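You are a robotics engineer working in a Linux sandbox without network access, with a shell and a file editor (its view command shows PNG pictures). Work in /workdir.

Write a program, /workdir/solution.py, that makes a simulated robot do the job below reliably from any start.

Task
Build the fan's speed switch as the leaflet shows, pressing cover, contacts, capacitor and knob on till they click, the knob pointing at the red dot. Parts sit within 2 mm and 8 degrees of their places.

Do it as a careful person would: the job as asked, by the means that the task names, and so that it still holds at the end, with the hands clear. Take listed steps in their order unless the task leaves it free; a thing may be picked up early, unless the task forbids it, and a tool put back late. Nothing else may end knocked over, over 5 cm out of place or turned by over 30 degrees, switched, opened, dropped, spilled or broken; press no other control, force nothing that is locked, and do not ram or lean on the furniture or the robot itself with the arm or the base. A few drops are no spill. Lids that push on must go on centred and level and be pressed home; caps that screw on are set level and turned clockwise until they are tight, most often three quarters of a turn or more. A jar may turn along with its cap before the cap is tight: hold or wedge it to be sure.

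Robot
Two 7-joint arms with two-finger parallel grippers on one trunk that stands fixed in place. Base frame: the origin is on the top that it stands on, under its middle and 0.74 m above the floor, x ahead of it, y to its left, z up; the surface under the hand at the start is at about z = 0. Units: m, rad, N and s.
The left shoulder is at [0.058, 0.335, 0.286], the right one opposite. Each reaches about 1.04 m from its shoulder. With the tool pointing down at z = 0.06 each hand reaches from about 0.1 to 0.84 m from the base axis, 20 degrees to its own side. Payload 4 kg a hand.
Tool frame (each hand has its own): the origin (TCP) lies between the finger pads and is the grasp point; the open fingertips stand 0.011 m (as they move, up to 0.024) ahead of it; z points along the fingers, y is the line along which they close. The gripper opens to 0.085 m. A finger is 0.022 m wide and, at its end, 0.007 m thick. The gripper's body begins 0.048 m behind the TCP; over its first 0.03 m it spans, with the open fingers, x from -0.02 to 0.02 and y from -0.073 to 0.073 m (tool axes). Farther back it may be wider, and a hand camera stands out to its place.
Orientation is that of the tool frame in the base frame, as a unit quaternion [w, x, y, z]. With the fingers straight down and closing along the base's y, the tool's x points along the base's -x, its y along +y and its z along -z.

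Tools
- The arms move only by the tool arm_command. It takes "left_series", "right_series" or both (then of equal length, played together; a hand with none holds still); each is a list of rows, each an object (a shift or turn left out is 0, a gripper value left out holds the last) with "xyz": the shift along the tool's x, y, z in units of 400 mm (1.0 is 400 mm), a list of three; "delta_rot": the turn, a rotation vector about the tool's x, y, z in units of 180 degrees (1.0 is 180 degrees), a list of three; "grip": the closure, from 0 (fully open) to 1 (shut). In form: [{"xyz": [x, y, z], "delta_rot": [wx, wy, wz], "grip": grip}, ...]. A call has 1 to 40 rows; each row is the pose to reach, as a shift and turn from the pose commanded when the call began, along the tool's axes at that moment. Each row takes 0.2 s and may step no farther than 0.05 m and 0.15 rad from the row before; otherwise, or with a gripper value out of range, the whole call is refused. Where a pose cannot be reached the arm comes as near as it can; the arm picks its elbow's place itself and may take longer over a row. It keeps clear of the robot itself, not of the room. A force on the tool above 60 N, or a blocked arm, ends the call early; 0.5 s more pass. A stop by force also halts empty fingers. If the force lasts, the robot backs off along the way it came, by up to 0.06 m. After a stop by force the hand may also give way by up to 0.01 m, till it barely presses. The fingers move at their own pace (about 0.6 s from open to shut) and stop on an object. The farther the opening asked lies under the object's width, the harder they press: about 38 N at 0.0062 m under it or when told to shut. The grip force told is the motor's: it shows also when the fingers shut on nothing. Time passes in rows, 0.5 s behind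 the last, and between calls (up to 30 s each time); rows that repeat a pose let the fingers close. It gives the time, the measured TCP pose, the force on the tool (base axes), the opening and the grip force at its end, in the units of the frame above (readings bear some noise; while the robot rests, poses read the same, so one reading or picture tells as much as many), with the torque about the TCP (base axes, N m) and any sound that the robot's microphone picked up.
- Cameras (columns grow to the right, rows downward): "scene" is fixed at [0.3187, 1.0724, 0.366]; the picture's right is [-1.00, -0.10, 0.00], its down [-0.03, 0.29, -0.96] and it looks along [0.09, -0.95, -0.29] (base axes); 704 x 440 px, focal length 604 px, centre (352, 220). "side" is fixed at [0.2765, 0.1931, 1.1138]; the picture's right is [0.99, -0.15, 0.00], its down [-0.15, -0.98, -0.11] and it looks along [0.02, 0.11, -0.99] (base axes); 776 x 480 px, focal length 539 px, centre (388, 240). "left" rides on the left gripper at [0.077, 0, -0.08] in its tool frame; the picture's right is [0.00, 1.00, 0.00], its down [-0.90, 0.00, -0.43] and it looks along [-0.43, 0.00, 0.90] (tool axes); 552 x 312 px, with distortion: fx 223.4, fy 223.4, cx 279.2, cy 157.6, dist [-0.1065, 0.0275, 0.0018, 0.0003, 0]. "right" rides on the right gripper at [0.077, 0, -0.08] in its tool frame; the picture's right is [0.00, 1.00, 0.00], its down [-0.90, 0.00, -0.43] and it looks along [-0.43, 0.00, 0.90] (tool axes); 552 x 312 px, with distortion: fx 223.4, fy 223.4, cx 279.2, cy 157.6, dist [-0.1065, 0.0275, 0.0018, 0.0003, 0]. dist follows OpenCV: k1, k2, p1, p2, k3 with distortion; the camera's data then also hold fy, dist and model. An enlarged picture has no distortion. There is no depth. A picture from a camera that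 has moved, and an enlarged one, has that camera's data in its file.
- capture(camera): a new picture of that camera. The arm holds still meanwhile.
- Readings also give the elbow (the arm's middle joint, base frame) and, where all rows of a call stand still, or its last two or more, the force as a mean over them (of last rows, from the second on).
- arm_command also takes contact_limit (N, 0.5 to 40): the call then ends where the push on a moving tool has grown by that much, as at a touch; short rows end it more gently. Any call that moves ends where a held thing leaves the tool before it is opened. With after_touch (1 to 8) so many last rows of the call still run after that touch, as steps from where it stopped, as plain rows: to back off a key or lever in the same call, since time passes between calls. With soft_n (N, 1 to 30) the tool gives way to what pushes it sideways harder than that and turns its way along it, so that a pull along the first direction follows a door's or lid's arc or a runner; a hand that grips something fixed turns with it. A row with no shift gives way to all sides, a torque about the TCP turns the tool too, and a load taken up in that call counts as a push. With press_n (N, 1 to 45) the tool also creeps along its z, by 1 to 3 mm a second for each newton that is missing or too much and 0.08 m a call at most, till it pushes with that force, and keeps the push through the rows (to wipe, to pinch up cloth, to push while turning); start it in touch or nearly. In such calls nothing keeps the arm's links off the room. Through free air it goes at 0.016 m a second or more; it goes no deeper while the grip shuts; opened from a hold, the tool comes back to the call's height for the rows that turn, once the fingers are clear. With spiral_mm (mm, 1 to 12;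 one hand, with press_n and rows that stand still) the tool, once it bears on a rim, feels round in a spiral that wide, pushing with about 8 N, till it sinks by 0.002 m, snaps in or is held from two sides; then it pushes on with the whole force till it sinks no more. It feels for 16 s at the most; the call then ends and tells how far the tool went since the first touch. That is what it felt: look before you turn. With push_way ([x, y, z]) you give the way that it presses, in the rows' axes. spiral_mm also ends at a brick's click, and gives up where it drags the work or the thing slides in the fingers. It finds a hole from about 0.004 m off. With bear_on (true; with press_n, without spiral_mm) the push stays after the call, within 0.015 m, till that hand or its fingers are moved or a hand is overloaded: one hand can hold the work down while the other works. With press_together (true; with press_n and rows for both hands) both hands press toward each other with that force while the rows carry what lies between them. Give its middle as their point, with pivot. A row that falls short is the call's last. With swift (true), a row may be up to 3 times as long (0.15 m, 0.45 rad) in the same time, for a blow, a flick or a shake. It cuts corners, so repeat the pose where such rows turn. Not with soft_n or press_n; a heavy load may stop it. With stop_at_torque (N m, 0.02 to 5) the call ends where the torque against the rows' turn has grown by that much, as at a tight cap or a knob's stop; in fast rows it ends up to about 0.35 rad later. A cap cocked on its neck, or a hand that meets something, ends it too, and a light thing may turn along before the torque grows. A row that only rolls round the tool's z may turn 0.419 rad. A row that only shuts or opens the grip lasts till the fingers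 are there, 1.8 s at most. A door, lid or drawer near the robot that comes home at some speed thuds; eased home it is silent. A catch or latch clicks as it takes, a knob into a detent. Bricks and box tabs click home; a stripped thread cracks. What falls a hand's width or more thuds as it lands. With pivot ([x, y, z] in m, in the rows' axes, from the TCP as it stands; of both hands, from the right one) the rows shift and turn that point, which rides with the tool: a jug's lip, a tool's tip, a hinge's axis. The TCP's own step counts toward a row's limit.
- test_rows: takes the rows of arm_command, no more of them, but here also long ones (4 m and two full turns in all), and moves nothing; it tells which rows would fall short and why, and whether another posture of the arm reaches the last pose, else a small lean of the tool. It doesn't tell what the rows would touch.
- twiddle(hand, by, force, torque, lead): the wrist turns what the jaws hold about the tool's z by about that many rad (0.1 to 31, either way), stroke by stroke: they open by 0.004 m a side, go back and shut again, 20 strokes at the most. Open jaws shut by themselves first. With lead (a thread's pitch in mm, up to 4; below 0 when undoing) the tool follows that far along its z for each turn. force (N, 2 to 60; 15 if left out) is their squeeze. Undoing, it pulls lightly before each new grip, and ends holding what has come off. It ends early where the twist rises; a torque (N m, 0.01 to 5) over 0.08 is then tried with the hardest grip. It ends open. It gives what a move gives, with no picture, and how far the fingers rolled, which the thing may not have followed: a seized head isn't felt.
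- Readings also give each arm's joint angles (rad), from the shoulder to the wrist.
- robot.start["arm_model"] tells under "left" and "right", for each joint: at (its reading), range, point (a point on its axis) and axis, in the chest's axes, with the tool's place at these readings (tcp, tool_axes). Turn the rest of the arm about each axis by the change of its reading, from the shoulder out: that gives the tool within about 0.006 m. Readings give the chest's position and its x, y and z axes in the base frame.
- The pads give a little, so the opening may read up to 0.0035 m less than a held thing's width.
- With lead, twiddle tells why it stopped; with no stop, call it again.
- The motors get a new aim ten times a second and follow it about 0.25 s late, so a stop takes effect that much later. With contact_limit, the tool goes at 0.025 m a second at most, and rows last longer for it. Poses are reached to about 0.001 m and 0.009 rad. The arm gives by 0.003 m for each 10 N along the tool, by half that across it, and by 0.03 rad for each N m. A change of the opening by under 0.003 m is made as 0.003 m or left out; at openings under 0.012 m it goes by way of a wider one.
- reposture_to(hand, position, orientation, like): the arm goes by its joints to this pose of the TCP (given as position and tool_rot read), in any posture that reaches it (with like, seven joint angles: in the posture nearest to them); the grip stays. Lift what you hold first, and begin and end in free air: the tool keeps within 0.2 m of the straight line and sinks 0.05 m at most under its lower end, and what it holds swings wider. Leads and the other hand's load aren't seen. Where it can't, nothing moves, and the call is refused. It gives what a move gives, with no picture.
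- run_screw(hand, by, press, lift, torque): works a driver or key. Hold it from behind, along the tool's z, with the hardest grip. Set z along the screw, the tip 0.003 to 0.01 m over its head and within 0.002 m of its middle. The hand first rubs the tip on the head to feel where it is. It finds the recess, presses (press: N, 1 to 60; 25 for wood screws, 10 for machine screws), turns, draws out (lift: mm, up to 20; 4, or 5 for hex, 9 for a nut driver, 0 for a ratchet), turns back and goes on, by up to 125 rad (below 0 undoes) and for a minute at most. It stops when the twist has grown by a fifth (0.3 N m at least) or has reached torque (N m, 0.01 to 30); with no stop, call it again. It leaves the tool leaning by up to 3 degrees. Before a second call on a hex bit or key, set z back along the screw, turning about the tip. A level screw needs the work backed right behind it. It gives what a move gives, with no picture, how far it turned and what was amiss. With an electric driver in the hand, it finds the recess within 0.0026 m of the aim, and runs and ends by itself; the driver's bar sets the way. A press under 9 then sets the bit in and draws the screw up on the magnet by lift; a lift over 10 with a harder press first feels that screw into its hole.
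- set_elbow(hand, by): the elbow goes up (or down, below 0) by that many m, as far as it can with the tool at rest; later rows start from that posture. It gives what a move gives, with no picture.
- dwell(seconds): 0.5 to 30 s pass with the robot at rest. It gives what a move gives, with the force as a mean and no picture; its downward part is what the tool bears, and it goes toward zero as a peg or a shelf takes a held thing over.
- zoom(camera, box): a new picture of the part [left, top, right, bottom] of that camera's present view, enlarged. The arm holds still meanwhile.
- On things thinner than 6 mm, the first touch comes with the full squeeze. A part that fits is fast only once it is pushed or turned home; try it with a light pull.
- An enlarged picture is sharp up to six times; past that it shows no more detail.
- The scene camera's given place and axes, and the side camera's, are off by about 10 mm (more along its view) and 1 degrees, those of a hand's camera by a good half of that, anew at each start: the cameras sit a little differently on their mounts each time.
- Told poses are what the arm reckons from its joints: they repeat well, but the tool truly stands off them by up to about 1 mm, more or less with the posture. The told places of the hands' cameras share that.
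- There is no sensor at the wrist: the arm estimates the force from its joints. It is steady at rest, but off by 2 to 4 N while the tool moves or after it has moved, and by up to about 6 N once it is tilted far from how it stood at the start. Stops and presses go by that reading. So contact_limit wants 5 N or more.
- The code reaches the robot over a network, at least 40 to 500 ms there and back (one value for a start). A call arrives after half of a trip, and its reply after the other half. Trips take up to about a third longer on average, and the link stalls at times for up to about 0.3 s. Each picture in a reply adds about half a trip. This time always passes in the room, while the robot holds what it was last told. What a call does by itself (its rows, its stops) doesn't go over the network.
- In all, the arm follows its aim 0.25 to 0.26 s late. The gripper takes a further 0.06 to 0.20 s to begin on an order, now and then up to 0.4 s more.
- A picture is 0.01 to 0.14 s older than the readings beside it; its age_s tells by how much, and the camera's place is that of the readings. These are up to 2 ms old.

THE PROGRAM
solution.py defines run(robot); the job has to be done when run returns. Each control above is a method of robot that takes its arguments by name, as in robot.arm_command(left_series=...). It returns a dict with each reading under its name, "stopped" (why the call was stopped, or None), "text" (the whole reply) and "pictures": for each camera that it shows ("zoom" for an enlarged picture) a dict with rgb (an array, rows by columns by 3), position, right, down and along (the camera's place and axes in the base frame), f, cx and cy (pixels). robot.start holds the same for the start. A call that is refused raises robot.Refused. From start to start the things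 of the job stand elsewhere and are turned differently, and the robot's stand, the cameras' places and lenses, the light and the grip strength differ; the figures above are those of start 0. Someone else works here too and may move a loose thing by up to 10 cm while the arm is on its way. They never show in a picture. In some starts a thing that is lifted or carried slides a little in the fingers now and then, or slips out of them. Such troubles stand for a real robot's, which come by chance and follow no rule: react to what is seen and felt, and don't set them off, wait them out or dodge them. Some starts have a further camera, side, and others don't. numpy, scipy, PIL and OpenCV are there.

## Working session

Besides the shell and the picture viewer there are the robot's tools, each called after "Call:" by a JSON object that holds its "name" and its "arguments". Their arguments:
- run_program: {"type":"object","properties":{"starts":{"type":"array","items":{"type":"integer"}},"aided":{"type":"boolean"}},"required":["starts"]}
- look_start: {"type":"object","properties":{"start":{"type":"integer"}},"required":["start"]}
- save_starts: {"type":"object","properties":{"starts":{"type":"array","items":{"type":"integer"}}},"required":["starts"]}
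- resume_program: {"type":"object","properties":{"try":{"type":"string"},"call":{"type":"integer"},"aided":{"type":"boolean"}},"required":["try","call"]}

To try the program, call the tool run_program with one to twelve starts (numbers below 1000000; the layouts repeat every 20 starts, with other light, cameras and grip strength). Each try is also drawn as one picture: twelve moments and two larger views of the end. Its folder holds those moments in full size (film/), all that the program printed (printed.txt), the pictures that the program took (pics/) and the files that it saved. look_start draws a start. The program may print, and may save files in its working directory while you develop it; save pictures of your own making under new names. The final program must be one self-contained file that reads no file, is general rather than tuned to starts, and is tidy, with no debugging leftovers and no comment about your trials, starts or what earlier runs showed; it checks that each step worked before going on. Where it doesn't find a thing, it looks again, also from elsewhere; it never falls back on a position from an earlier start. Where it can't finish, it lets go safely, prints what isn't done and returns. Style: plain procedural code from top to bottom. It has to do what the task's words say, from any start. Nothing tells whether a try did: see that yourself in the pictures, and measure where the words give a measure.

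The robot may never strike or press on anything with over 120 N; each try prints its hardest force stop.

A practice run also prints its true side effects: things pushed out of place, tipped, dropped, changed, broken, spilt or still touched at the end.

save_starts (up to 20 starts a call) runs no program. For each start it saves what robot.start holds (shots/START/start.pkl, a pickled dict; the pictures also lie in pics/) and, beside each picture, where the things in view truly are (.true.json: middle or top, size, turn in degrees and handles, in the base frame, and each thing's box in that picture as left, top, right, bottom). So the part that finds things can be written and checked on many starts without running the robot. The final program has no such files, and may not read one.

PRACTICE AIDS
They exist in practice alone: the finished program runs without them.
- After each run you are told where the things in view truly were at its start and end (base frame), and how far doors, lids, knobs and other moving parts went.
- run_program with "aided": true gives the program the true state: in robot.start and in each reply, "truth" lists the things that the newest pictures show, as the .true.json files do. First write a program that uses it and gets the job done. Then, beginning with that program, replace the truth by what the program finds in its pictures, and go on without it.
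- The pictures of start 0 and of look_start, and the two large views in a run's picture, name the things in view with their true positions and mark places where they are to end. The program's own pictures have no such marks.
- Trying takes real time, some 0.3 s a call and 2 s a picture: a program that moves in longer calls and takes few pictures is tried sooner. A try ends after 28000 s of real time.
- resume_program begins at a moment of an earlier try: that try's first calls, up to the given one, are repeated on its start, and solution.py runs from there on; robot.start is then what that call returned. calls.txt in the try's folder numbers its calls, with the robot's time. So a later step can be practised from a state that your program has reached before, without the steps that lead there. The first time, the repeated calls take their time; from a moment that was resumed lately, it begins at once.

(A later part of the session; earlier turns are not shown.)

```bash
cd /workdir && sed -n 860,1280p solution.py
```

```text
def stand_upright(hand):
    """Takes the posture with the elbow straight up, where the tool stands."""
    T = now['aim'][hand]
    T = pointing_down(T[:3, 3], bearing(hand, T[:3, 3])[1] + np.pi + np.clip(wrist_roll(hand, T), -2.5, 2.5))
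    if abs(elbow_up(hand, T) - now['reading'][hand + '_joint angles']).max() > 0.5:
        x, y, z, w = Rotation.from_matrix(T[:3, :3]).as_quat().tolist()
        take_reading(hand, ask('reposture_to', hand=hand, position=T[:3, 3].tolist(), orientation=[w, x, y, z],
                               like=elbow_up(hand, T).tolist()))
        if now['reading']['stopped']:
            raise Trouble('the %s elbow could not be raised' % hand)


# ---------------------------------------------------------------- the cameras

MOSAIC_CELL = 0.45 * MM


def told_pose(picture):
    axes = np.stack([picture['right'], picture['down'], picture['along']], 1)
    return pose(picture['position'], Rotation.from_matrix(axes).as_matrix())


def fixed_views(pictures):
    return [view_of(picture, told_pose(picture)) for picture in pictures]


def hand_view(hand, picture):
    """A hand camera's picture, with the tool's pose, the camera's corrected pose and the fingers in it."""
    tool = tool_pose(hand)
    view = view_of(picture, tool @ now['mount'][hand])
    view.update({'tool': tool, 'fingers': (finger_shape(opening(hand), 0.4), tool), 'tray tone': now['tone'][hand]})
    return view


def wide_view(hand):
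    view = hand_view(hand, ask('capture', camera=hand)['pictures'][hand])
    if tray_tone(view) is not None:
        now['tone'][hand] = view['tray tone'] = tray_tone(view)
    return view


def lens_pixels(hand, points):
    """Where points fall in the hand camera's plain picture, and that picture's size."""
    lens = now['lens'][hand]
    q = apply(inverse(tool_pose(hand) @ now['mount'][hand]), points)
    xy = q[:, :2] / np.maximum(q[:, 2:], 0.01)
    r2 = np.minimum((xy ** 2).sum(1, keepdims=True), 2)
    k1, k2 = lens.get('dist', (0, 0))[:2]
    size = np.array(lens['rgb'].shape[1::-1])
    return np.clip(lens['f'] * xy * (1 + k1 * r2 + k2 * r2 ** 2) + (lens['cx'], lens['cy']), 0, size), size


def enlarged(hand, middle, half, size):
    middle = np.clip(middle, half, size - half)
    edges = np.r_[middle - half, middle + half].round().astype(int).tolist()
    return hand_view(hand, ask('zoom', camera=hand, box=edges)['pictures']['zoom'])


def look_at(hand, points, margin):
    """An enlarged picture from the hand's camera that shows the points with a margin round them."""
    padded = np.asarray(points)[:, None] + margin * np.r_[np.eye(3), -np.eye(3)]
    pixels, size = lens_pixels(hand, padded.reshape(-1, 3))
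    low, high = pixels.min(0), pixels.max(0)
    return enlarged(hand, (low + high) / 2, size / 2 * np.clip(((high - low) / size).max(), 1 / 6, 0.98), size)


def mosaic(hand, centre, half):
    """A sharp view straight down on a square of the table, pieced together from enlarged pictures."""
    cell, enlargement = MOSAIC_CELL, 2.5
    pixels, size = lens_pixels(hand, level_grid(centre, half, half / 4, 0).reshape(-1, 3))
    low, high, reach = pixels.min(0), pixels.max(0), size / 2 / enlargement
    counts = np.ceil(np.maximum(high - low - 2 * reach, 0) / (1.85 * reach)).astype(int) + 1
    columns, rows = [np.linspace(low[k] + reach[k], high[k] - reach[k], counts[k]) for k in (0, 1)]
    pieces = [enlarged(hand, np.array([u, v]), reach, size) for u in columns for v in rows]
    floor = level_grid(centre, half, cell, 0)
    total, weights = 0, 1e-6
    for piece in pieces:
        spots = project(piece, floor)[0]
        weight = np.clip(np.minimum(spots - 2, piece['size'] - 3 - spots).min(-1, keepdims=True), 0, 20)
        total, weights = total + weight * colours_at({**piece, 'tones': piece['rgb']}, floor), weights + weight
    eye = pieces[0]['camera'][:3, 3]
    flat = {'rgb': (total / weights).astype(np.uint8), 'f': eye[2] / cell,
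            'cx': (eye[1] - floor[0, 0, 1]) / cell + 0.5, 'cy': (eye[0] - floor[0, 0, 0]) / cell + 0.5}
    view = view_of(flat, pose(eye, [[0, 1, 0], [1, 0, 0], [0, 0, -1]]))
    view.update({key: pieces[0][key] for key in ('tool', 'fingers', 'tray tone')}, shown=weights[..., 0] > 1)
    return view


# ---------------------------------------------------------------- room for the arms

def has_room(hand):
    """Whether the arm stands in front of the work. Behind it, the wall and its shelf leave the elbow no room."""
    return depth_on_bench(now['base'][hand]) < 0


def camera_room(T):
    """The distance from the hand's camera to the nearest of the robot's three columns."""
    return np.linalg.norm(np.array([(0, 0), *now['base'].values()]) - apply(T, CAMERA_BODY)[:2], axis=1).min()


def arm_room(hand, T):
    """The distance between the arm, with its tool at T, and the other one, if that has no room to swing away."""
    idle = other(hand)
    if has_room(idle):
        return 1.0
    chains = ([upright_elbow(hand, T), wrist_of(T), T[:3, 3]],
              [(*now['base'][idle], SHOULDER_HEIGHT), now['reading'][idle + '_elbow'], wrist_of(tool_pose(idle)),
               tool_pose(idle)[:3, 3]])
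    ours, theirs = [np.linspace(chain[:-1], chain[1:], 12).reshape(-1, 3) for chain in chains]
    return np.linalg.norm(ours[:, None] - theirs, axis=2).min()


def within_reach(hand, T):
    """A first test of a pose: the arm's stretch, the wrist's roll, and room for the camera, the elbow and the arm."""
    return (0.249 < stretch(hand, T) < 0.725 and abs(wrist_roll(hand, T)) < 2.75 and camera_room(T) > 0.09
            and near_shelf(upright_elbow(hand, T)) < 0.04 and arm_room(hand, T) > 0.14)


def near_leaflet(T):
    """How deep the hand reaches into the space that is left to the leaflet, which leans back behind the foot."""
    corners = apply(inverse(now['bench']) @ T, [(0.105, 0, -0.06), (0, 0.06, 0.01), (0, -0.06, 0.01)])
    x, y, z = corners.T
    return max(0.0, np.minimum(y - 0.15 - 0.7 * z, 0.3 - abs(x)).max())


def forearm_room(hand, T):
    """The distance from the other arm's column to this arm, seen from above."""
    return np.linalg.norm(np.linspace(now['base'][hand], wrist_of(T)[:2], 30) - now['base'][other(hand)], axis=1).min()


def crowding(hand, T):
    """A cost for coming near to the leaflet, the shelf, the robot's columns or its other arm."""
    return (near_leaflet(T) / (2 * MM) + max(0.0, near_shelf(upright_elbow(hand, T))) / (6 * MM)
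            + max(0.0, 0.145 - camera_room(T)) / (10 * MM) + max(0.0, 0.11 - forearm_room(hand, T)) / (3 * MM)
            + max(0.0, 0.16 - arm_room(hand, T)) / (4 * MM))


def effort(hand, start, goal):
    """A measure of how long a move takes."""
    return max(np.linalg.norm(goal[:2, 3] - start[:2, 3]) / 0.25, abs(wrist_roll(hand, goal) - wrist_roll(hand, start)))


def draw_in(hand):
    """Takes the tool from its start to just ahead of its shoulder. An elbow that stands aside is kept from rising."""
    start, inward = now['aim'][hand], 1 if hand == 'right' else -1
    wrist = now['reading'][hand + '_joint angles'][6]
    heading = heading_of(start) - bearing(hand, start[:3, 3])[1] + inward * (0.17 + np.clip(wrist, -2, 2) - wrist)
    goal = pointing_down((*around(hand, WAITING_REACH, inward * 0.17), WAITING_HEIGHT), heading)
    if elbow_aside(hand) < 0.08:
        slide(hand, goal, 0.03)
        return
    height = now['reading'][hand + '_elbow'][2]
    for T in line(start, goal):
        if slide(hand, T, 0.04, contact_limit=20):
            raise Trouble('the %s arm met something on its way in' % hand)
        if now['reading'][hand + '_elbow'][2] > height + 0.008:
            move_elbow(hand, height)


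def out_of_the_way(hand, position, slack=0.0):
    """Whether an arm with its tool at this position points away from the work."""
    arm = np.linspace(now['base'][hand], position[:2], 12)
    return all(np.linalg.norm(arm - place[:2], axis=1).min() > min(0.26, 0.94 * bearing(hand, place)[0]) - slack
               for place in (now['foot'][:3, 3], *now['trays']))


def park(hand):
    """Swings an arm outward till it is out of the other's way. One that has no room only lifts its elbow."""
    start = now['aim'][hand]
    if not has_room(hand) and elbow_aside(hand) > 0.08:
        move_elbow(hand, 0.625)
    if not has_room(hand) or out_of_the_way(hand, start[:3, 3], 0.02):
        return
    if hand not in now['calibrated']:
        stand_upright(hand)
    for direction in np.arange(0, 2.0, 0.05) * (1 if hand == 'left' else -1):
        position = (*around(hand, WAITING_REACH, direction), WAITING_HEIGHT)
        if out_of_the_way(hand, position):
            break
    roll = np.clip(wrist_roll(hand, now['aim'][hand]), -2, 2)
    travel(hand, pointing_down(position, direction + np.pi + roll))
    stand_upright(hand)


def go_over(hand, place, height=0.17, gap=None, dislike=lambda heading: 0):
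    """Brings the hand's camera over a place, with a heading that isn't disliked."""
    options = []
    for shift in grid((0.12, 0, 0), (0, 0.12, 0), 0.03):
        for heading in yaw_of(now['foot']) + ALL_ROUND:
            T = pointing_down((*(place[:2] + shift[:2]), height), heading)
            if within_reach(hand, T) and not near_leaflet(T):
                ahead, aside = T[:2, :2].T @ shift[:2]
                cost = np.hypot(ahead - 0.02, 0.6 * aside) / 0.02 + effort(hand, now['aim'][hand], T)
                options.append((cost + crowding(hand, T) + 8 * dislike(heading), T))
    options.sort(key=lambda option: option[0])
    for _, T in options[:4] + options[4::12]:
        if reachable(hand, T):
            travel(hand, T, gap)
            return
    raise Trouble('the %s arm finds no place to look from' % hand)


def elsewhere(*headings):
    """A dislike of these headings."""
    return lambda heading: sum((1 + np.cos(heading - old)) ** 2 / 2 for old in headings)


# ---------------------------------------------------------------- finding the foot

def box_corners(T, width, depth, bottom, top):
    return apply(T, np.array(list(product((-width / 2, width / 2), (-depth / 2, depth / 2), (bottom, top)))) * MM)


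def fitting_corners(foot):
    return box_corners(foot, 165, 125, DECK, DECK + 10) + apply(pose(rotation=foot[:3, :3]), (0, 0.01, 0))


def seat_of(step):
    """The part's place, in the foot's axes. The knob's pointer, along its -y, is to point at the red dot."""
    return upright(*np.array(step['place']) * MM, now['dot'] + np.pi / 2 if step['kind'] == 'knob' else 0)


def placed_things(foot, but=None):
    return [(KINDS[step['kind']]['shape'], foot @ seat_of(step)) for step in now['placed'] if step != but]


def at_depths(view, guesses, count, step=0.005):
    """The guesses, and each of them nearer to the camera and farther from it by up to count steps."""
    ray = unit(guesses[0][:3, 3] - view['camera'][:3, 3])
    return [shifted(T, k * step * ray) for T in guesses for k in sorted(range(-count, count + 1), key=abs)]


def search_foot(hand):
    """Looks for the foot in the hand camera's whole picture. Gives its pose, or None."""
    sure, rough = rough_foot([wide_view(hand)])
    if sure < 0.2:
        return None
    view = look_at(hand, box_corners(rough, 200, 200, 0, DECK), 0.02)
    shape = joined(FOOT, *[moved(*placed) for placed in placed_things(np.eye(4))])
    guesses = [upright(*rough[:2, 3], 0, yaw) for yaw in np.arange(0, 2 * np.pi, 0.07)]
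    guesses = at_depths(view, guesses, 0 if hand in now['calibrated'] else 1, 0.012)
    T, quality = locate(view, shape, guesses, grid((0.045, 0, 0), (0, 0.045, 0), 3 * MM), 3 * MM,
                        (0.01, 0.01, 0.01, 0.02, 0.02, 0.05), [view['fingers'], *held_things(hand)])
    return T if quality > 0.45 else None


def find_foot(hand):
    """Finds the foot with the hand's camera: from over the place where it is thought to be, then from round there."""
    for shift in ((0, 0), (0, -0.08), (-0.18, 0), (0.18, 0), (-0.3, -0.08), (0.3, -0.08)):
        try:
            go_over(hand, apply(now['foot'], (*shift, 0)), gap=None if now['held'] else FULL_OPENING)
        except Trouble:
            continue
        T = search_foot(hand)
        if T is not None:
            now['foot'] = upright(*T[:2, 3], 0, yaw_of(T))
            return
    raise Trouble('the fan foot is not to be seen')


def solve_mount(hand, sightings):
    """Finds how the camera sits on the hand, and the foot on the table. Tells whether the sightings agree on that."""
    marks = box_corners(np.eye(4), 140, 110, DECK, POST_TOP)

    def misfits(x):
        foot = now['foot'] @ upright(x[6], x[7], 0, x[8])
        errors = [x[:6] / (0.02, 0.02, 0.02, 0.03, 0.03, 0.03)]
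        for view, T in sightings:
            corrected = {**view, 'camera': nudged(view['camera'], x[:6])}
            errors.append((project(corrected, apply(foot, marks))[0] - project(view, apply(T, marks))[0]).ravel())
        return np.concatenate(errors)

    fit = least_squares(misfits, np.zeros(9), x_scale=0.001, loss='soft_l1')
    if np.sqrt(np.mean(fit.fun[6:] ** 2)) > 1.5:
        return False
    now['mount'][hand] = nudged(now['mount'][hand], fit.x[:6])
    now['foot'] = now['foot'] @ upright(fit.x[6], fit.x[7], 0, fit.x[8])
    now['calibrated'].add(hand)
    return True


def find_red_dot(sightings):
    """The direction from the knob's shaft to the red dot, in the foot's axes."""
    direction = toward_red(sightings, (*DIAL, DECK), range(21, 27))
    if direction is None:
        raise Trouble('the red dot is not to be seen')
    return direction


def calibrate(hand):
    """Measures the camera's true place on the hand by looking at the foot from all round. Gives those sightings."""
    for attempt in range(3):
        find_foot(hand)
        middle = apply(now['foot'], (0, -0.01 * attempt, 0.14))
        sign = np.sign(wrist_roll(hand, now['aim'][hand])) or 1
        sightings = []
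        for roll in sign * np.array([2.2, 0.75, -0.75, -2.2]):
            goal = pointing_down(middle, bearing(hand, middle)[1] + np.pi + roll)
            if not reachable(hand, goal):
                continue
            travel(hand, goal)
            view = look_at(hand, fitting_corners(now['foot']), 0.015)
            others = [view['fingers'], *placed_things(now['foot'])]
            guesses = at_depths(view, [turned(now['foot'], yaw) for yaw in np.arange(-2, 3) * 0.017], 5)
            T, quality = locate(view, FOOT, guesses, grid((0.036, 0, 0), (0, 0.036, 0), 1.5 * MM), 1.5 * MM,
                                (0.01, 0.01, 0.01, 0.02, 0.02, 0.03), others)
            T, quality = refine(view, FITTINGS, T, T, (0.01, 0.01, 0.01, 0.03, 0.03, 0.03),
                                [view['fingers'], *placed_things(T)], (3, 3, 2, 2, 1.5, 1.5, 1.5), 900)
            if quality > 0.55:
                sightings.append((view, T))
        if len(sightings) >= 3 and solve_mount(hand, sightings):
            return sightings
    raise Trouble('the %s camera could not be calibrated' % hand)


def take_over(hand):
    """Makes this hand the working one."""
    if now['hand'] != hand:
        park(other(hand))
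        now['hand'] = hand
    if hand not in now['calibrated']:
        stand_upright(hand)
        sightings = calibrate(hand)
        if 'dot' not in now:
            now['dot'] = find_red_dot(sightings)


def note_bench(T):
    """Notes the middle of the work, with x along the wall and y toward it. The trays are expected left and right."""
    now.update(bench=T, trays=[apply(T, (side * TRAY_DISTANCE, TRAY_DEPTH, 0)) for side in (-1, 1)])


def find_trays(hand):
    """Looks at both trays from high over the foot. The line between them runs along the wall."""
    go_over(hand, now['foot'][:3, 3], 0.26, dislike=lambda heading: 2 * abs(np.cos(heading - yaw_of(now['bench']))))
    view = wide_view(hand)
    for i, place in enumerate(now['trays']):
        floor = level_grid(place, 0.2, 0.005, TRAY_FLOOR)
        share = share_within(colour_is('green', colours_at(view, floor)), 0.125 / 0.005)
        if share.max() > 0.3:
            now['trays'][i] = floor[share > 0.95 * share.max()].mean(0)
    x, y, _ = now['trays'][1] - now['trays'][0]
    now['bench'] = upright(*np.mean(now['trays'], 0)[:2], 0, np.arctan2(y, x)) @ pose((0, -TRAY_DEPTH, 0))


def nearest_hand(place):
    return min(HANDS, key=lambda hand: bearing(hand, place)[0])


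def side_glances():
    """Pictures from both hands' cameras, turned to either side of where they stand."""
    pictures = []
    for hand in HANDS:
        start = now['aim'][hand]
        for yaw in (-0.9, 0.9):
            slide(hand, turned(start, yaw))
            pictures.append(ask('capture', camera=hand)['pictures'][hand])
        slide(hand, start)
    return pictures


def set_out(robot):
    """Finds the work, first roughly and then from near, and brings the arms to where they can begin."""
    pictures = list(robot.start['pictures'].values())
    sure, bench = rough_foot(fixed_views(pictures))
    draw_in(other(nearest_hand(bench[:3, 3])))
    draw_in(nearest_hand(bench[:3, 3]))
    if sure < 1:
        pictures += [ask('capture', camera=name)['pictures'][name] for name in robot.start['pictures']]
        sure, bench = rough_foot(fixed_views(pictures))
    if sure < 0.05:
        sure, bench = rough_foot(fixed_views(pictures + side_glances()))
    if sure < 0.05:
        raise Trouble('the fan foot is not to be seen')
    now['hand'] = hand = nearest_hand(bench[:3, 3])
    if apply(inverse(bench), (*now['base'][hand] / 2, 0))[1] > 0:
        bench = turned(bench, np.pi)
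    note_bench(bench)
    now['foot'] = bench
    stand_upright(hand)
    find_foot(hand)
    agree = np.cos(yaw_of(bench) - yaw_of(now['foot'])) > 0.9
    note_bench(pose(now['foot'][:3, 3], (bench if agree else now['foot'])[:3, :3]))
    take_over(hand)
    find_trays(hand)
    park(other(hand))
    now['unseen'] = now['trays'][::-1]


# ---------------------------------------------------------------- finding the loose parts

ON_GROUND = (3 * MM, 3 * MM, 0.3 * MM, 0.001, 0.001, 0.05)


def corners_of(kind, T):
    width, depth, height = KINDS[kind]['size']
    return box_corners(T, width, depth, 0, height)


def thing(part):
    return KINDS[part['kind']]['shape'], part['pose']


def wanted(kind):
    """How many parts of this kind have yet to go on the foot."""
    return sum(step['kind'] == kind for step in STEPS if step not in now['placed'])


def tinted(tints, kind):
    return np.any([tints[tint] for tint in KINDS[kind]['tints'].split()], 0)


def tint_agreement(view, mask, part, blind):
    """How well the mask of its tints fills a part's outline and ends there (0 to 1)."""
    cell = project(view, part['pose'][:3, 3])[1] / view['f']
    away = distance_to(silhouette(view, [thing(part)])) * cell
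    inside, outside = away == 0, (away > 2 * MM) & (away < 5 * MM) & ~blind
    overhang = distance_to(mask | blind)[inside].max(initial=0) * cell
    if not outside.any() or blind[inside].mean() > 0.15 or overhang > 9.5 * MM:
        return 0.0
    return min(1.0, mask[inside].mean() / 0.55) * (1 - mask[outside].mean())
```

```bash
cd /workdir && sed -n 1280,1660p solution.py
```

```text
    return min(1.0, mask[inside].mean() / 0.55) * (1 - mask[outside].mean())


def ground_level(view, tints, patch):
    """The height of what a patch of a mosaic lies on: a tray, the table or the foot. None for anything else."""
    away = distance_to(patch) * MOSAIC_CELL
    ring = (away > 1 * MM) & (away < 8 * MM)
    middle = on_plane(view, np.argwhere(patch).mean(0)[::-1], DECK * MM)
    on_foot = abs(apply(inverse(now['foot']), middle)[:2]).max() < 0.1
    levels = {'green': TRAY_FLOOR, 'wood': 0.0, **({'teal': DECK * MM} if on_foot else {})}
    tint = max(levels, key=lambda tint: tints[tint][ring].sum())
    return levels[tint] if tints[tint][ring].mean() > 0.25 else None


def patches(mask):
    """The patches of a mask that are wider than mere fringes."""
    for operation, size in ((cv2.MORPH_CLOSE, 5), (cv2.MORPH_OPEN, 7)):
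        disc = cv2.getStructuringElement(cv2.MORPH_ELLIPSE, (size, size))
        mask = cv2.morphologyEx(mask.astype(np.uint8), operation, disc)
    count, labels, stats, _ = cv2.connectedComponentsWithStats(mask)
    return [labels == i for i in range(1, count) if stats[i, cv2.CC_STAT_AREA] > 100]


def fit_patch(view, kind, patch, level):
    """Poses of a part of this kind on a patch, with their qualities."""
    if level is None:
        return []
    shape, size, period = [KINDS[kind][key] for key in ('shape', 'size', 'period')]
    spots = on_plane(view, np.argwhere(patch)[:, ::-1], level + size[2] / 2 * MM)[:, :2]
    middle = (spots.min(0) + spots.max(0)) / 2
    share = patch.sum() / max(1, silhouette(view, [(shape, upright(*middle, level, 0))]).sum())
    if not 0.2 < share < 4:
        return []
    span = np.maximum(np.ptp(spots, axis=0) - min(size[:2]) * MM, 0) / 2 + 6 * MM
    if max(size) > 100:
        span = np.minimum(span, 20 * MM)
    yaws = np.linspace(0, period, int(period * max(size[:2]) / 1.8) + 1, endpoint=False)
    guesses, shifts = [upright(*middle, level, yaw) for yaw in yaws], grid((span[0], 0, 0), (0, span[1], 0), 1.2 * MM)
    return fits_of(view, shape, guesses, shifts, 1.2 * MM, ON_GROUND, [view['fingers']], 12 if max(size) > 100 else 4)


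def parts_in(view):
    """The loose parts that a mosaic shows, the surest first."""
    built = [(FITTINGS, now['foot']), *placed_things(now['foot'])]
    blind = (distance_to(silhouette(view, [view['fingers'], *built])) < 5) | ~view['shown']
    tints, candidates, parts = tint_masks(view), [], []
    for kind in filter(wanted, KINDS):
        mask = tinted(tints, kind) & ~blind
        for patch in patches(mask):
            for T, quality in fit_patch(view, kind, patch, ground_level(view, tints, patch)):
                if quality > 0.35 and in_picture(view, project(view, corners_of(kind, T))[0], 0).all():
                    part = {'kind': kind, 'pose': pointed(view, kind, T)}
                    candidates.append({**part, 'score': quality * tint_agreement(view, mask, part, blind)})
    for part in sorted(candidates, key=lambda part: -part['score']):
        outline, taken = silhouette(view, [thing(part)]), silhouette(view, map(thing, parts))
        if (part['score'] > 0.36 and (outline & taken).sum() < 0.4 * outline.sum()
                and sum(known['kind'] == part['kind'] for known in parts) < wanted(part['kind'])):
            parts.append(part)
    return parts


def hand_for(place):
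    """The hand that is to look at a place: the working one, unless the other reaches it better."""
    def awkward(hand):
        return max(0.0, abs(bearing(hand, place)[0] - 0.42) - 0.18) + 0.02 * (hand != now['hand'])
    return min(filter(has_room, HANDS), key=awkward, default=now['hand'])


def survey(place, *shunned):
    """Looks at a square of the table, and notes the loose parts that lie there now. Gives the mosaic."""
    hand, half = hand_for(place), 0.15
    take_over(hand)
    go_over(hand, place, gap=FULL_OPENING, dislike=elsewhere(*shunned))
    view = mosaic(hand, place, half)
    found = parts_in(view)
    now['loose'] = found + [part for part in now['loose'] if abs(part['pose'][:2, 3] - place[:2]).max() > half - 0.02
                            and all(np.linalg.norm(part['pose'][:2, 3] - new['pose'][:2, 3]) > 0.01 for new in found)]
    return view


def lies_on_foot(part):
    return part['pose'][2, 3] > DECK / 2 * MM


def best_known(kind, least):
    """The surest loose part of this kind, or first one that lies on the foot; None if none scores enough."""
    known = [part for part in now['loose'] if part['kind'] == kind and part['score'] > least]
    if not known:
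        return None
    part = max(known, key=lambda part: part['score'] + lies_on_foot(part))
    if KINDS[kind]['period'] == np.pi and np.cos(yaw_of(part['pose']) - yaw_of(now['bench'])) < 0:
        part['pose'] = turned(part['pose'], np.pi)
    return part


def find_part(kind):
    """A loose part of this kind, or None. Looks where something is expected, then all round from other sides."""
    while now['lost'][kind] or (now['unseen'] and not best_known(kind, 0.46)):
        place = (now['lost'][kind] or now['unseen']).pop()
        if now['fallen']:
            look_for_fallen(kind, place)
        else:
            survey(place)
    ring = [apply(now['bench'], (x, y, 0)) for y in (0, -0.18, 0.12) for x in (0, -0.22, 0.22, -0.42, 0.42)]
    for place in [*now['trays'], *ring]:
        if best_known(kind, 0):
            break
        try:
            now['fallen'] = True
            look_for_fallen(kind, place, heading_of(now['aim'][now['hand']]))
        except Trouble:
            continue
    return best_known(kind, 0)


def forget(part):
    now['loose'] = [known for known in now['loose'] if known is not part]


def sight_part(hand, part, span, least=0.0):
    """Measures a loose part from where the hand stands, and gives the fit's quality. A long part is sought farther."""
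    kind, T = part['kind'], part['pose']
    along = span * (1 + KINDS[kind]['size'][0] / 60) * T[:3, 0]
    view = look_at(hand, np.r_[corners_of(kind, T) + along, corners_of(kind, T) - along], span)
    guesses = [turned(T, yaw) for yaw in (0, -0.02, 0.02, -0.04, 0.04, -0.06, 0.06)]
    T, quality = locate(view, KINDS[kind]['shape'], guesses, grid(along, span * T[:3, 1], 0.6 * MM), 0.6 * MM,
                        ON_GROUND, [view['fingers'], (FITTINGS, now['foot']), *placed_things(now['foot'])])
    if quality < max(0.42, least):
        raise Trouble('the %s is not where it was' % kind)
    part['pose'] = pointed(view, kind, T)
    return quality


# ---------------------------------------------------------------- picking a part up

PITCHES, SLANTS = np.arange(-5, 6) * 0.11, (0, -0.12, 0.12, -0.24, 0.24)


def tips_at(height, heading, pitch, gap):
    """The tool with the lowest edge of its fingertips at a height over the origin, pitched about the closing line."""
    R = turn((0, 0, heading)) @ DOWN @ turn((0, pitch, 0))
    return pose((height + 7 * MM * abs(np.sin(pitch))) * UP - finger_reach(gap) * R[:, 2], R)


def points_of(things):
    edges = np.concatenate([apply(T, shape['edges']) for shape, T in things])
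    return np.linspace(edges[:, 0], edges[:, 1], 10).reshape(-1, 3)


def finger_room(T, gap, points):
    """How far the fingers at this gap stay from the points; below zero if they are in their way."""
    x, y, z = apply(inverse(T), points).T
    up = finger_reach(gap) - z
    back = gap / 2 + np.interp(up, np.array([3, 8, 26, 70]) * MM, np.array([6.6, 13.7, 13.8, 29]) * MM)
    return np.max([abs(x) - 11 * MM, gap / 2 - abs(y), abs(y) - back, -up], 0).min(initial=0.1)


def ways_to(poses, cost, **details):
    """For each arm that may reach these poses, an option with the details and its cost."""
    return [dict(details, hand=hand, poses=poses, cost=cost + 4 * (hand != now['hand'])
                 + sum(crowding(hand, T) + 0.3 * abs(wrist_roll(hand, T)) for T in poses))
            for hand in HANDS if has_room(hand) and all(within_reach(hand, T) for T in poses)]


def choose(options, purpose):
    """The cheapest option that an arm can carry out. That arm takes over."""
    options = sorted(options, key=lambda option: option['cost'])
    for batch in (options[:6], options[6:24], options[24::3]):
        for option in sorted(batch, key=lambda option: option['hand'] != batch[0]['hand']):
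            take_over(option['hand'])
            if reachable(option['hand'], *option['poses']):
                return option
    raise Trouble('no arm can reach to %s' % purpose)


def slanted(grip, slant, kind):
    """The grip leant sideways. Closing there, the fingers tip the part onto one edge and so square it to them."""
    hinge = pose((0, 0, kind['tip'] * MM))
    T = hinge @ pose(rotation=turn(slant * np.cross(grip[:3, 1], UP))) @ inverse(hinge) @ grip
    return raised(T, abs(slant) * kind['width'] / 2 * MM)


def grip_options(part, step, tried):
    """The ways to take a part from where it lies to its place."""
    kind, goal = KINDS[part['kind']], now['foot'] @ seat_of(step)
    built = [(FITTINGS, now['foot']), *placed_things(now['foot'])]
    near = [thing(known) for known in now['loose'] if known is not part] + built
    near, built = [points[np.linalg.norm(points - T[:3, 3], axis=1) < 0.08]
                   for points, T in ((points_of(near), part['pose']), (points_of(built), goal))]
    yaws = (0,) if kind['period'] else ALL_ROUND
    slants = SLANTS if kind['period'] and not lies_on_foot(part) else (0,)
    width, options = kind['width'] * MM, []
    for yaw, heading, pitch, slant in product(yaws, kind['grips'], PITCHES, slants):
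        grip = tips_at(kind['tip'] * MM, heading, pitch, width)
        approach = slanted(grip, slant, kind)
        start, end = turned(part['pose'], yaw) @ approach, goal @ grip
        gap = max((width + 12 * MM, width + 6 * MM), key=lambda gap: min(finger_room(start, gap, near), 2 * MM))
        rooms = np.array([finger_room(start, gap, near), finger_room(end, width + step['release'] * MM, built)])
        cost = (12 * abs(pitch) + 35 * abs(slant) + 3 * np.maximum(2 - rooms / MM, 0).sum()
                + sum(4 * max(0.0, start[:3, 0] @ old[:3, 0]) for old in tried))
        options += ways_to([start, end], cost, yaw=yaw, grip=grip, approach=approach, gap=gap)
    return options


def holds(hand):
    """Whether the fingers are still held apart by the part."""
    return abs(opening(hand) - now['held']['width']) < 1.6 * MM


def pick_up(part, step, tried):
    """Takes the part in the fingers, and notes how it sits there."""
    option = choose(grip_options(part, step, tried), 'take the %s to its place' % part['kind'])
    hand = option['hand']
    part['pose'] = turned(part['pose'], option['yaw'])
    forget(part)
    now['lost'][part['kind']].append(part['pose'][:3, 3])
    tried.append(option['poses'][0])
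    travel(hand, option['poses'][0], option['gap'])
    tried.pop()
    quality = sight_part(hand, part, 5 * MM)
    start = part['pose'] @ option['approach']
    if feel_down(hand, start, 10):
        tried.append(start)
        raise Trouble('the fingers met something on their way down to the %s' % part['kind'])
    sight_part(hand, part, 2.5 * MM, quality * (0.6 if is_small(part['kind']) else 0.76))
    offset = (inverse(tool_pose(hand)) @ part['pose'] - inverse(option['approach']))[:3, 3]
    hold = shifted(inverse(option['grip']), offset * (1, 0, 1))
    set_fingers(hand, 0, touching=True)
    now['held'] = dict(kind=part['kind'], hold=hold, source=start @ hold, width=KINDS[part['kind']]['width'] * MM)
    if not holds(hand):
        tried.append(start)
        now['held'] = None
        set_fingers(hand, option['gap'], touching=True)
        raise Trouble('the fingers did not get hold of the %s' % part['kind'])
    now['vacant'].append(now['lost'][part['kind']].pop())


def let_go(hand, by):
    now['held'] = None
    set_fingers(hand, opening(hand) + by, touching=True)
    lift_clear(hand)


def put_back(hand):
    """Sets the held part down where it was taken from."""
    source = now['held']['source'] @ inverse(now['held']['hold'])
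    travel(hand, source)
    if not feel_down(hand, source, 8) and tool_pose(hand)[2, 3] > source[2, 3] + 3 * MM:
        raise Trouble('the %s cannot be set down' % now['held']['kind'])
    now['lost'][now['held']['kind']].append(source[:3, 3])
    let_go(hand, 8 * MM)


# ---------------------------------------------------------------- parts that have fallen

TOPPLED = 0.6
# The tool's pitches before and after a toppled part is turned: back, the camera comes down; forward, the plug box.
TURNS = [pitches[::order] for pitches in ((-0.55, 0.85), (-0.6, 0.6), (-0.45, 0.75), (-0.3, 0.9)) for order in (1, -1)]
# The bulk of the hand, as boxes in the tool's axes: x from and to, half the width, and the z where each begins.
HAND_BOXES = ((-0.02, 0.02, 0.073, -0.048), (-0.056, 0.1, 0.045, -0.078))


def middle_of(kind):
    return KINDS[kind]['size'][2] / 2 * MM * UP


def is_small(kind):
    return max(KINDS[kind]['size']) < 100


def resting(kind, rotation, place):
    """A part so turned, with its middle over a place and its lowest point at that place's height."""
    lowest = (KINDS[kind]['shape']['edges'] @ rotation[2]).min()
    return pose((*(place - rotation @ middle_of(kind))[:2], place[2] - lowest), rotation)


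def stray_places(view, kind, parts, near):
    """The ground under patches of this kind's tints that nothing known accounts for: first those near, of its size."""
    known = [view['fingers'], *placed_things(now['foot']), *map(thing, parts)]
    if 'grey' in KINDS[kind]['tints']:
        known.append((FITTINGS, now['foot']))
    tints, free = tint_masks(view), (distance_to(silhouette(view, known)) > 5) & view['shown']
    width, depth, height = np.array(KINDS[kind]['size']) * MM
    places = []
    for patch in patches(tinted(tints, kind) & free):
        level = ground_level(view, tints, patch)
        misfit = abs(np.log(patch.sum() * MOSAIC_CELL ** 2 / (width * max(depth, height))))
        if level is not None and misfit < 1.8:
            spots = on_plane(view, np.argwhere(patch)[:, ::-1], level + min(depth, height) / 2)
            middle = (spots.min(0) + spots.max(0))[:2] / 2
            places.append((misfit + 10 * np.linalg.norm(middle - near[:2]), np.r_[middle, level]))
    return [place for _, place in sorted(places, key=lambda entry: entry[0])]


def any_pose(views, kind, place):
    """The pose near a place that fits a part best to all the pictures, however it is turned, and its quality."""
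    shape, size = KINDS[kind]['shape'], max(KINDS[kind]['size']) * MM
    step = np.clip(size / 14, 1.4 * MM, 3 * MM)
    faces = Rotation.create_group('O').as_matrix()
    rotations = [turn(yaw * UP) @ face for yaw in np.arange(0, np.pi / 2, 2 * step / size) for face in faces]
    if is_small(kind):
        rotations += list(Rotation.random(2000, 0).as_matrix())
        heights = np.arange(0, 9 * MM, step)
    else:
        rotations = [R for R in [*rotations, *Rotation.random(40000, 0).as_matrix()] if tilt_of(R) < TOPPLED]
        heights = np.arange(0, (DECK + 6) * MM, step) - place[2]
    guesses, span = [resting(kind, R, place) for R in rotations], 14 * MM + size / 5
    shifts = np.concatenate([grid((span, 0, 0), (0, span, 0), step) + z * UP for z in heights])
    scores = sum(edge_scores(view, shape, guesses, shifts, step, count=100) for view in views)
    built, fits = [(FITTINGS, now['foot']), *placed_things(now['foot'])], []
    for i in np.argsort(-scores.max(1))[:24]:
        T, qualities = shifted(guesses[i], shifts[scores[i].argmax()]), []
        for play, view in product(step * np.array([1, 0.5, 0.25, 0.15]), views):
            reach = np.clip(play * view['f'] / project(view, place)[1], 1.5, 14)
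            T, quality = refine(view, shape, T, T, np.repeat((play, 4 * play / size), 3), [view['fingers'], *built],
                                (reach, reach), 250)
            T = raised(T, max(0.0, resting(kind, T[:3, :3], place)[2, 3] + heights[0] - 1.5 * MM - T[2, 3]))
            qualities.append(quality)
        fits.append((T, np.mean(qualities[-len(views):])))
    return max(fits, key=lambda fit: fit[1])


def print_brightness(view, T):
    """How bright the capacitor's broad face toward the camera is high up, where its print stands."""
    side = np.sign(apply(inverse(T), view['camera'][:3, 3])[1])
    band = np.array([[(x, 10 * side, z) for x in range(-14, 15)] for z in range(19, 23)])
    return colours_at(view, apply(T, band * MM)).mean()


def settled(views, kind, T, level):
    """Decides what the edges leave open: which end is up, and whether a small part stands flat."""
    twin = T @ pose(2 * middle_of(kind), turn((np.pi, 0, 0)))
    if kind == 'spring':
        T = min(T, twin, key=tilt_of)
    if kind == 'capacitor':
        T = max(T, twin, key=lambda P: sum(print_brightness(view, P) for view in views))
    if is_small(kind) and tilt_of(T) < 0.22:
        T = upright(*apply(T, middle_of(kind))[:2], level, yaw_of(T))
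    return pointed(views[-1], kind, T)


def examine(kind, place):
    """The part of this kind that lies at a place, however it is turned, as seen from three sides. None if none does."""
    hand, views = now['hand'], []
    for _ in range(3):
        go_over(hand, place, 0.11, FULL_OPENING, elsewhere(*[heading_of(view['tool']) for view in views]))
        views.append(look_at(hand, [place + middle_of(kind)], (38 + max(KINDS[kind]['size']) / 3) * MM))
    T, quality = any_pose(views, kind, place)
    agreements = [tint_agreement(view, tinted(tint_masks(view), kind), dict(kind=kind, pose=T),
                                 silhouette(view, [view['fingers']])) for view in views]
    if quality * np.median(agreements) < 0.36:
        return None
    return dict(kind=kind, pose=settled(views, kind, T, place[2]), score=1.0)


def look_for_fallen(kind, place, *shunned):
    """Surveys a place. While a part of this kind is missing or in doubt, examines what might be it."""
    before = [part['pose'][:3, 3] for part in now['loose']]
    view = survey(place, *shunned)
    sure = [part for part in now['loose']
            if part['score'] > 0.6 or any(np.linalg.norm(part['pose'][:3, 3] - old) < 3 * MM for old in before)]
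    if sum(part['kind'] == kind for part in sure) >= wanted(kind):
        return
    for stray in stray_places(view, kind, sure, place)[:3]:
        part = examine(kind, stray)
        if part:
            middle = apply(part['pose'], middle_of(kind))
            now['loose'] = [part] + [known for known in now['loose']
                                     if np.linalg.norm((known['pose'][:3, 3] - middle)[:2]) > 10 * MM]
            return


def hand_room(T, gap, points):
    """How far the fingers stay from the points, or a third of that for the rest of the hand."""
    x, y, z = apply(inverse(T), points).T
    return min(finger_room(T, gap, points), *[np.max([low - x, x - high, abs(y) - half, z - front], 0).min() / 3
                                              for low, high, half, front in HAND_BOXES])


def wrist_strain(hand, T):
    """A cost for a leaning hand that rolls to the wrist's limit, or comes in line with its forearm and would flip."""
```

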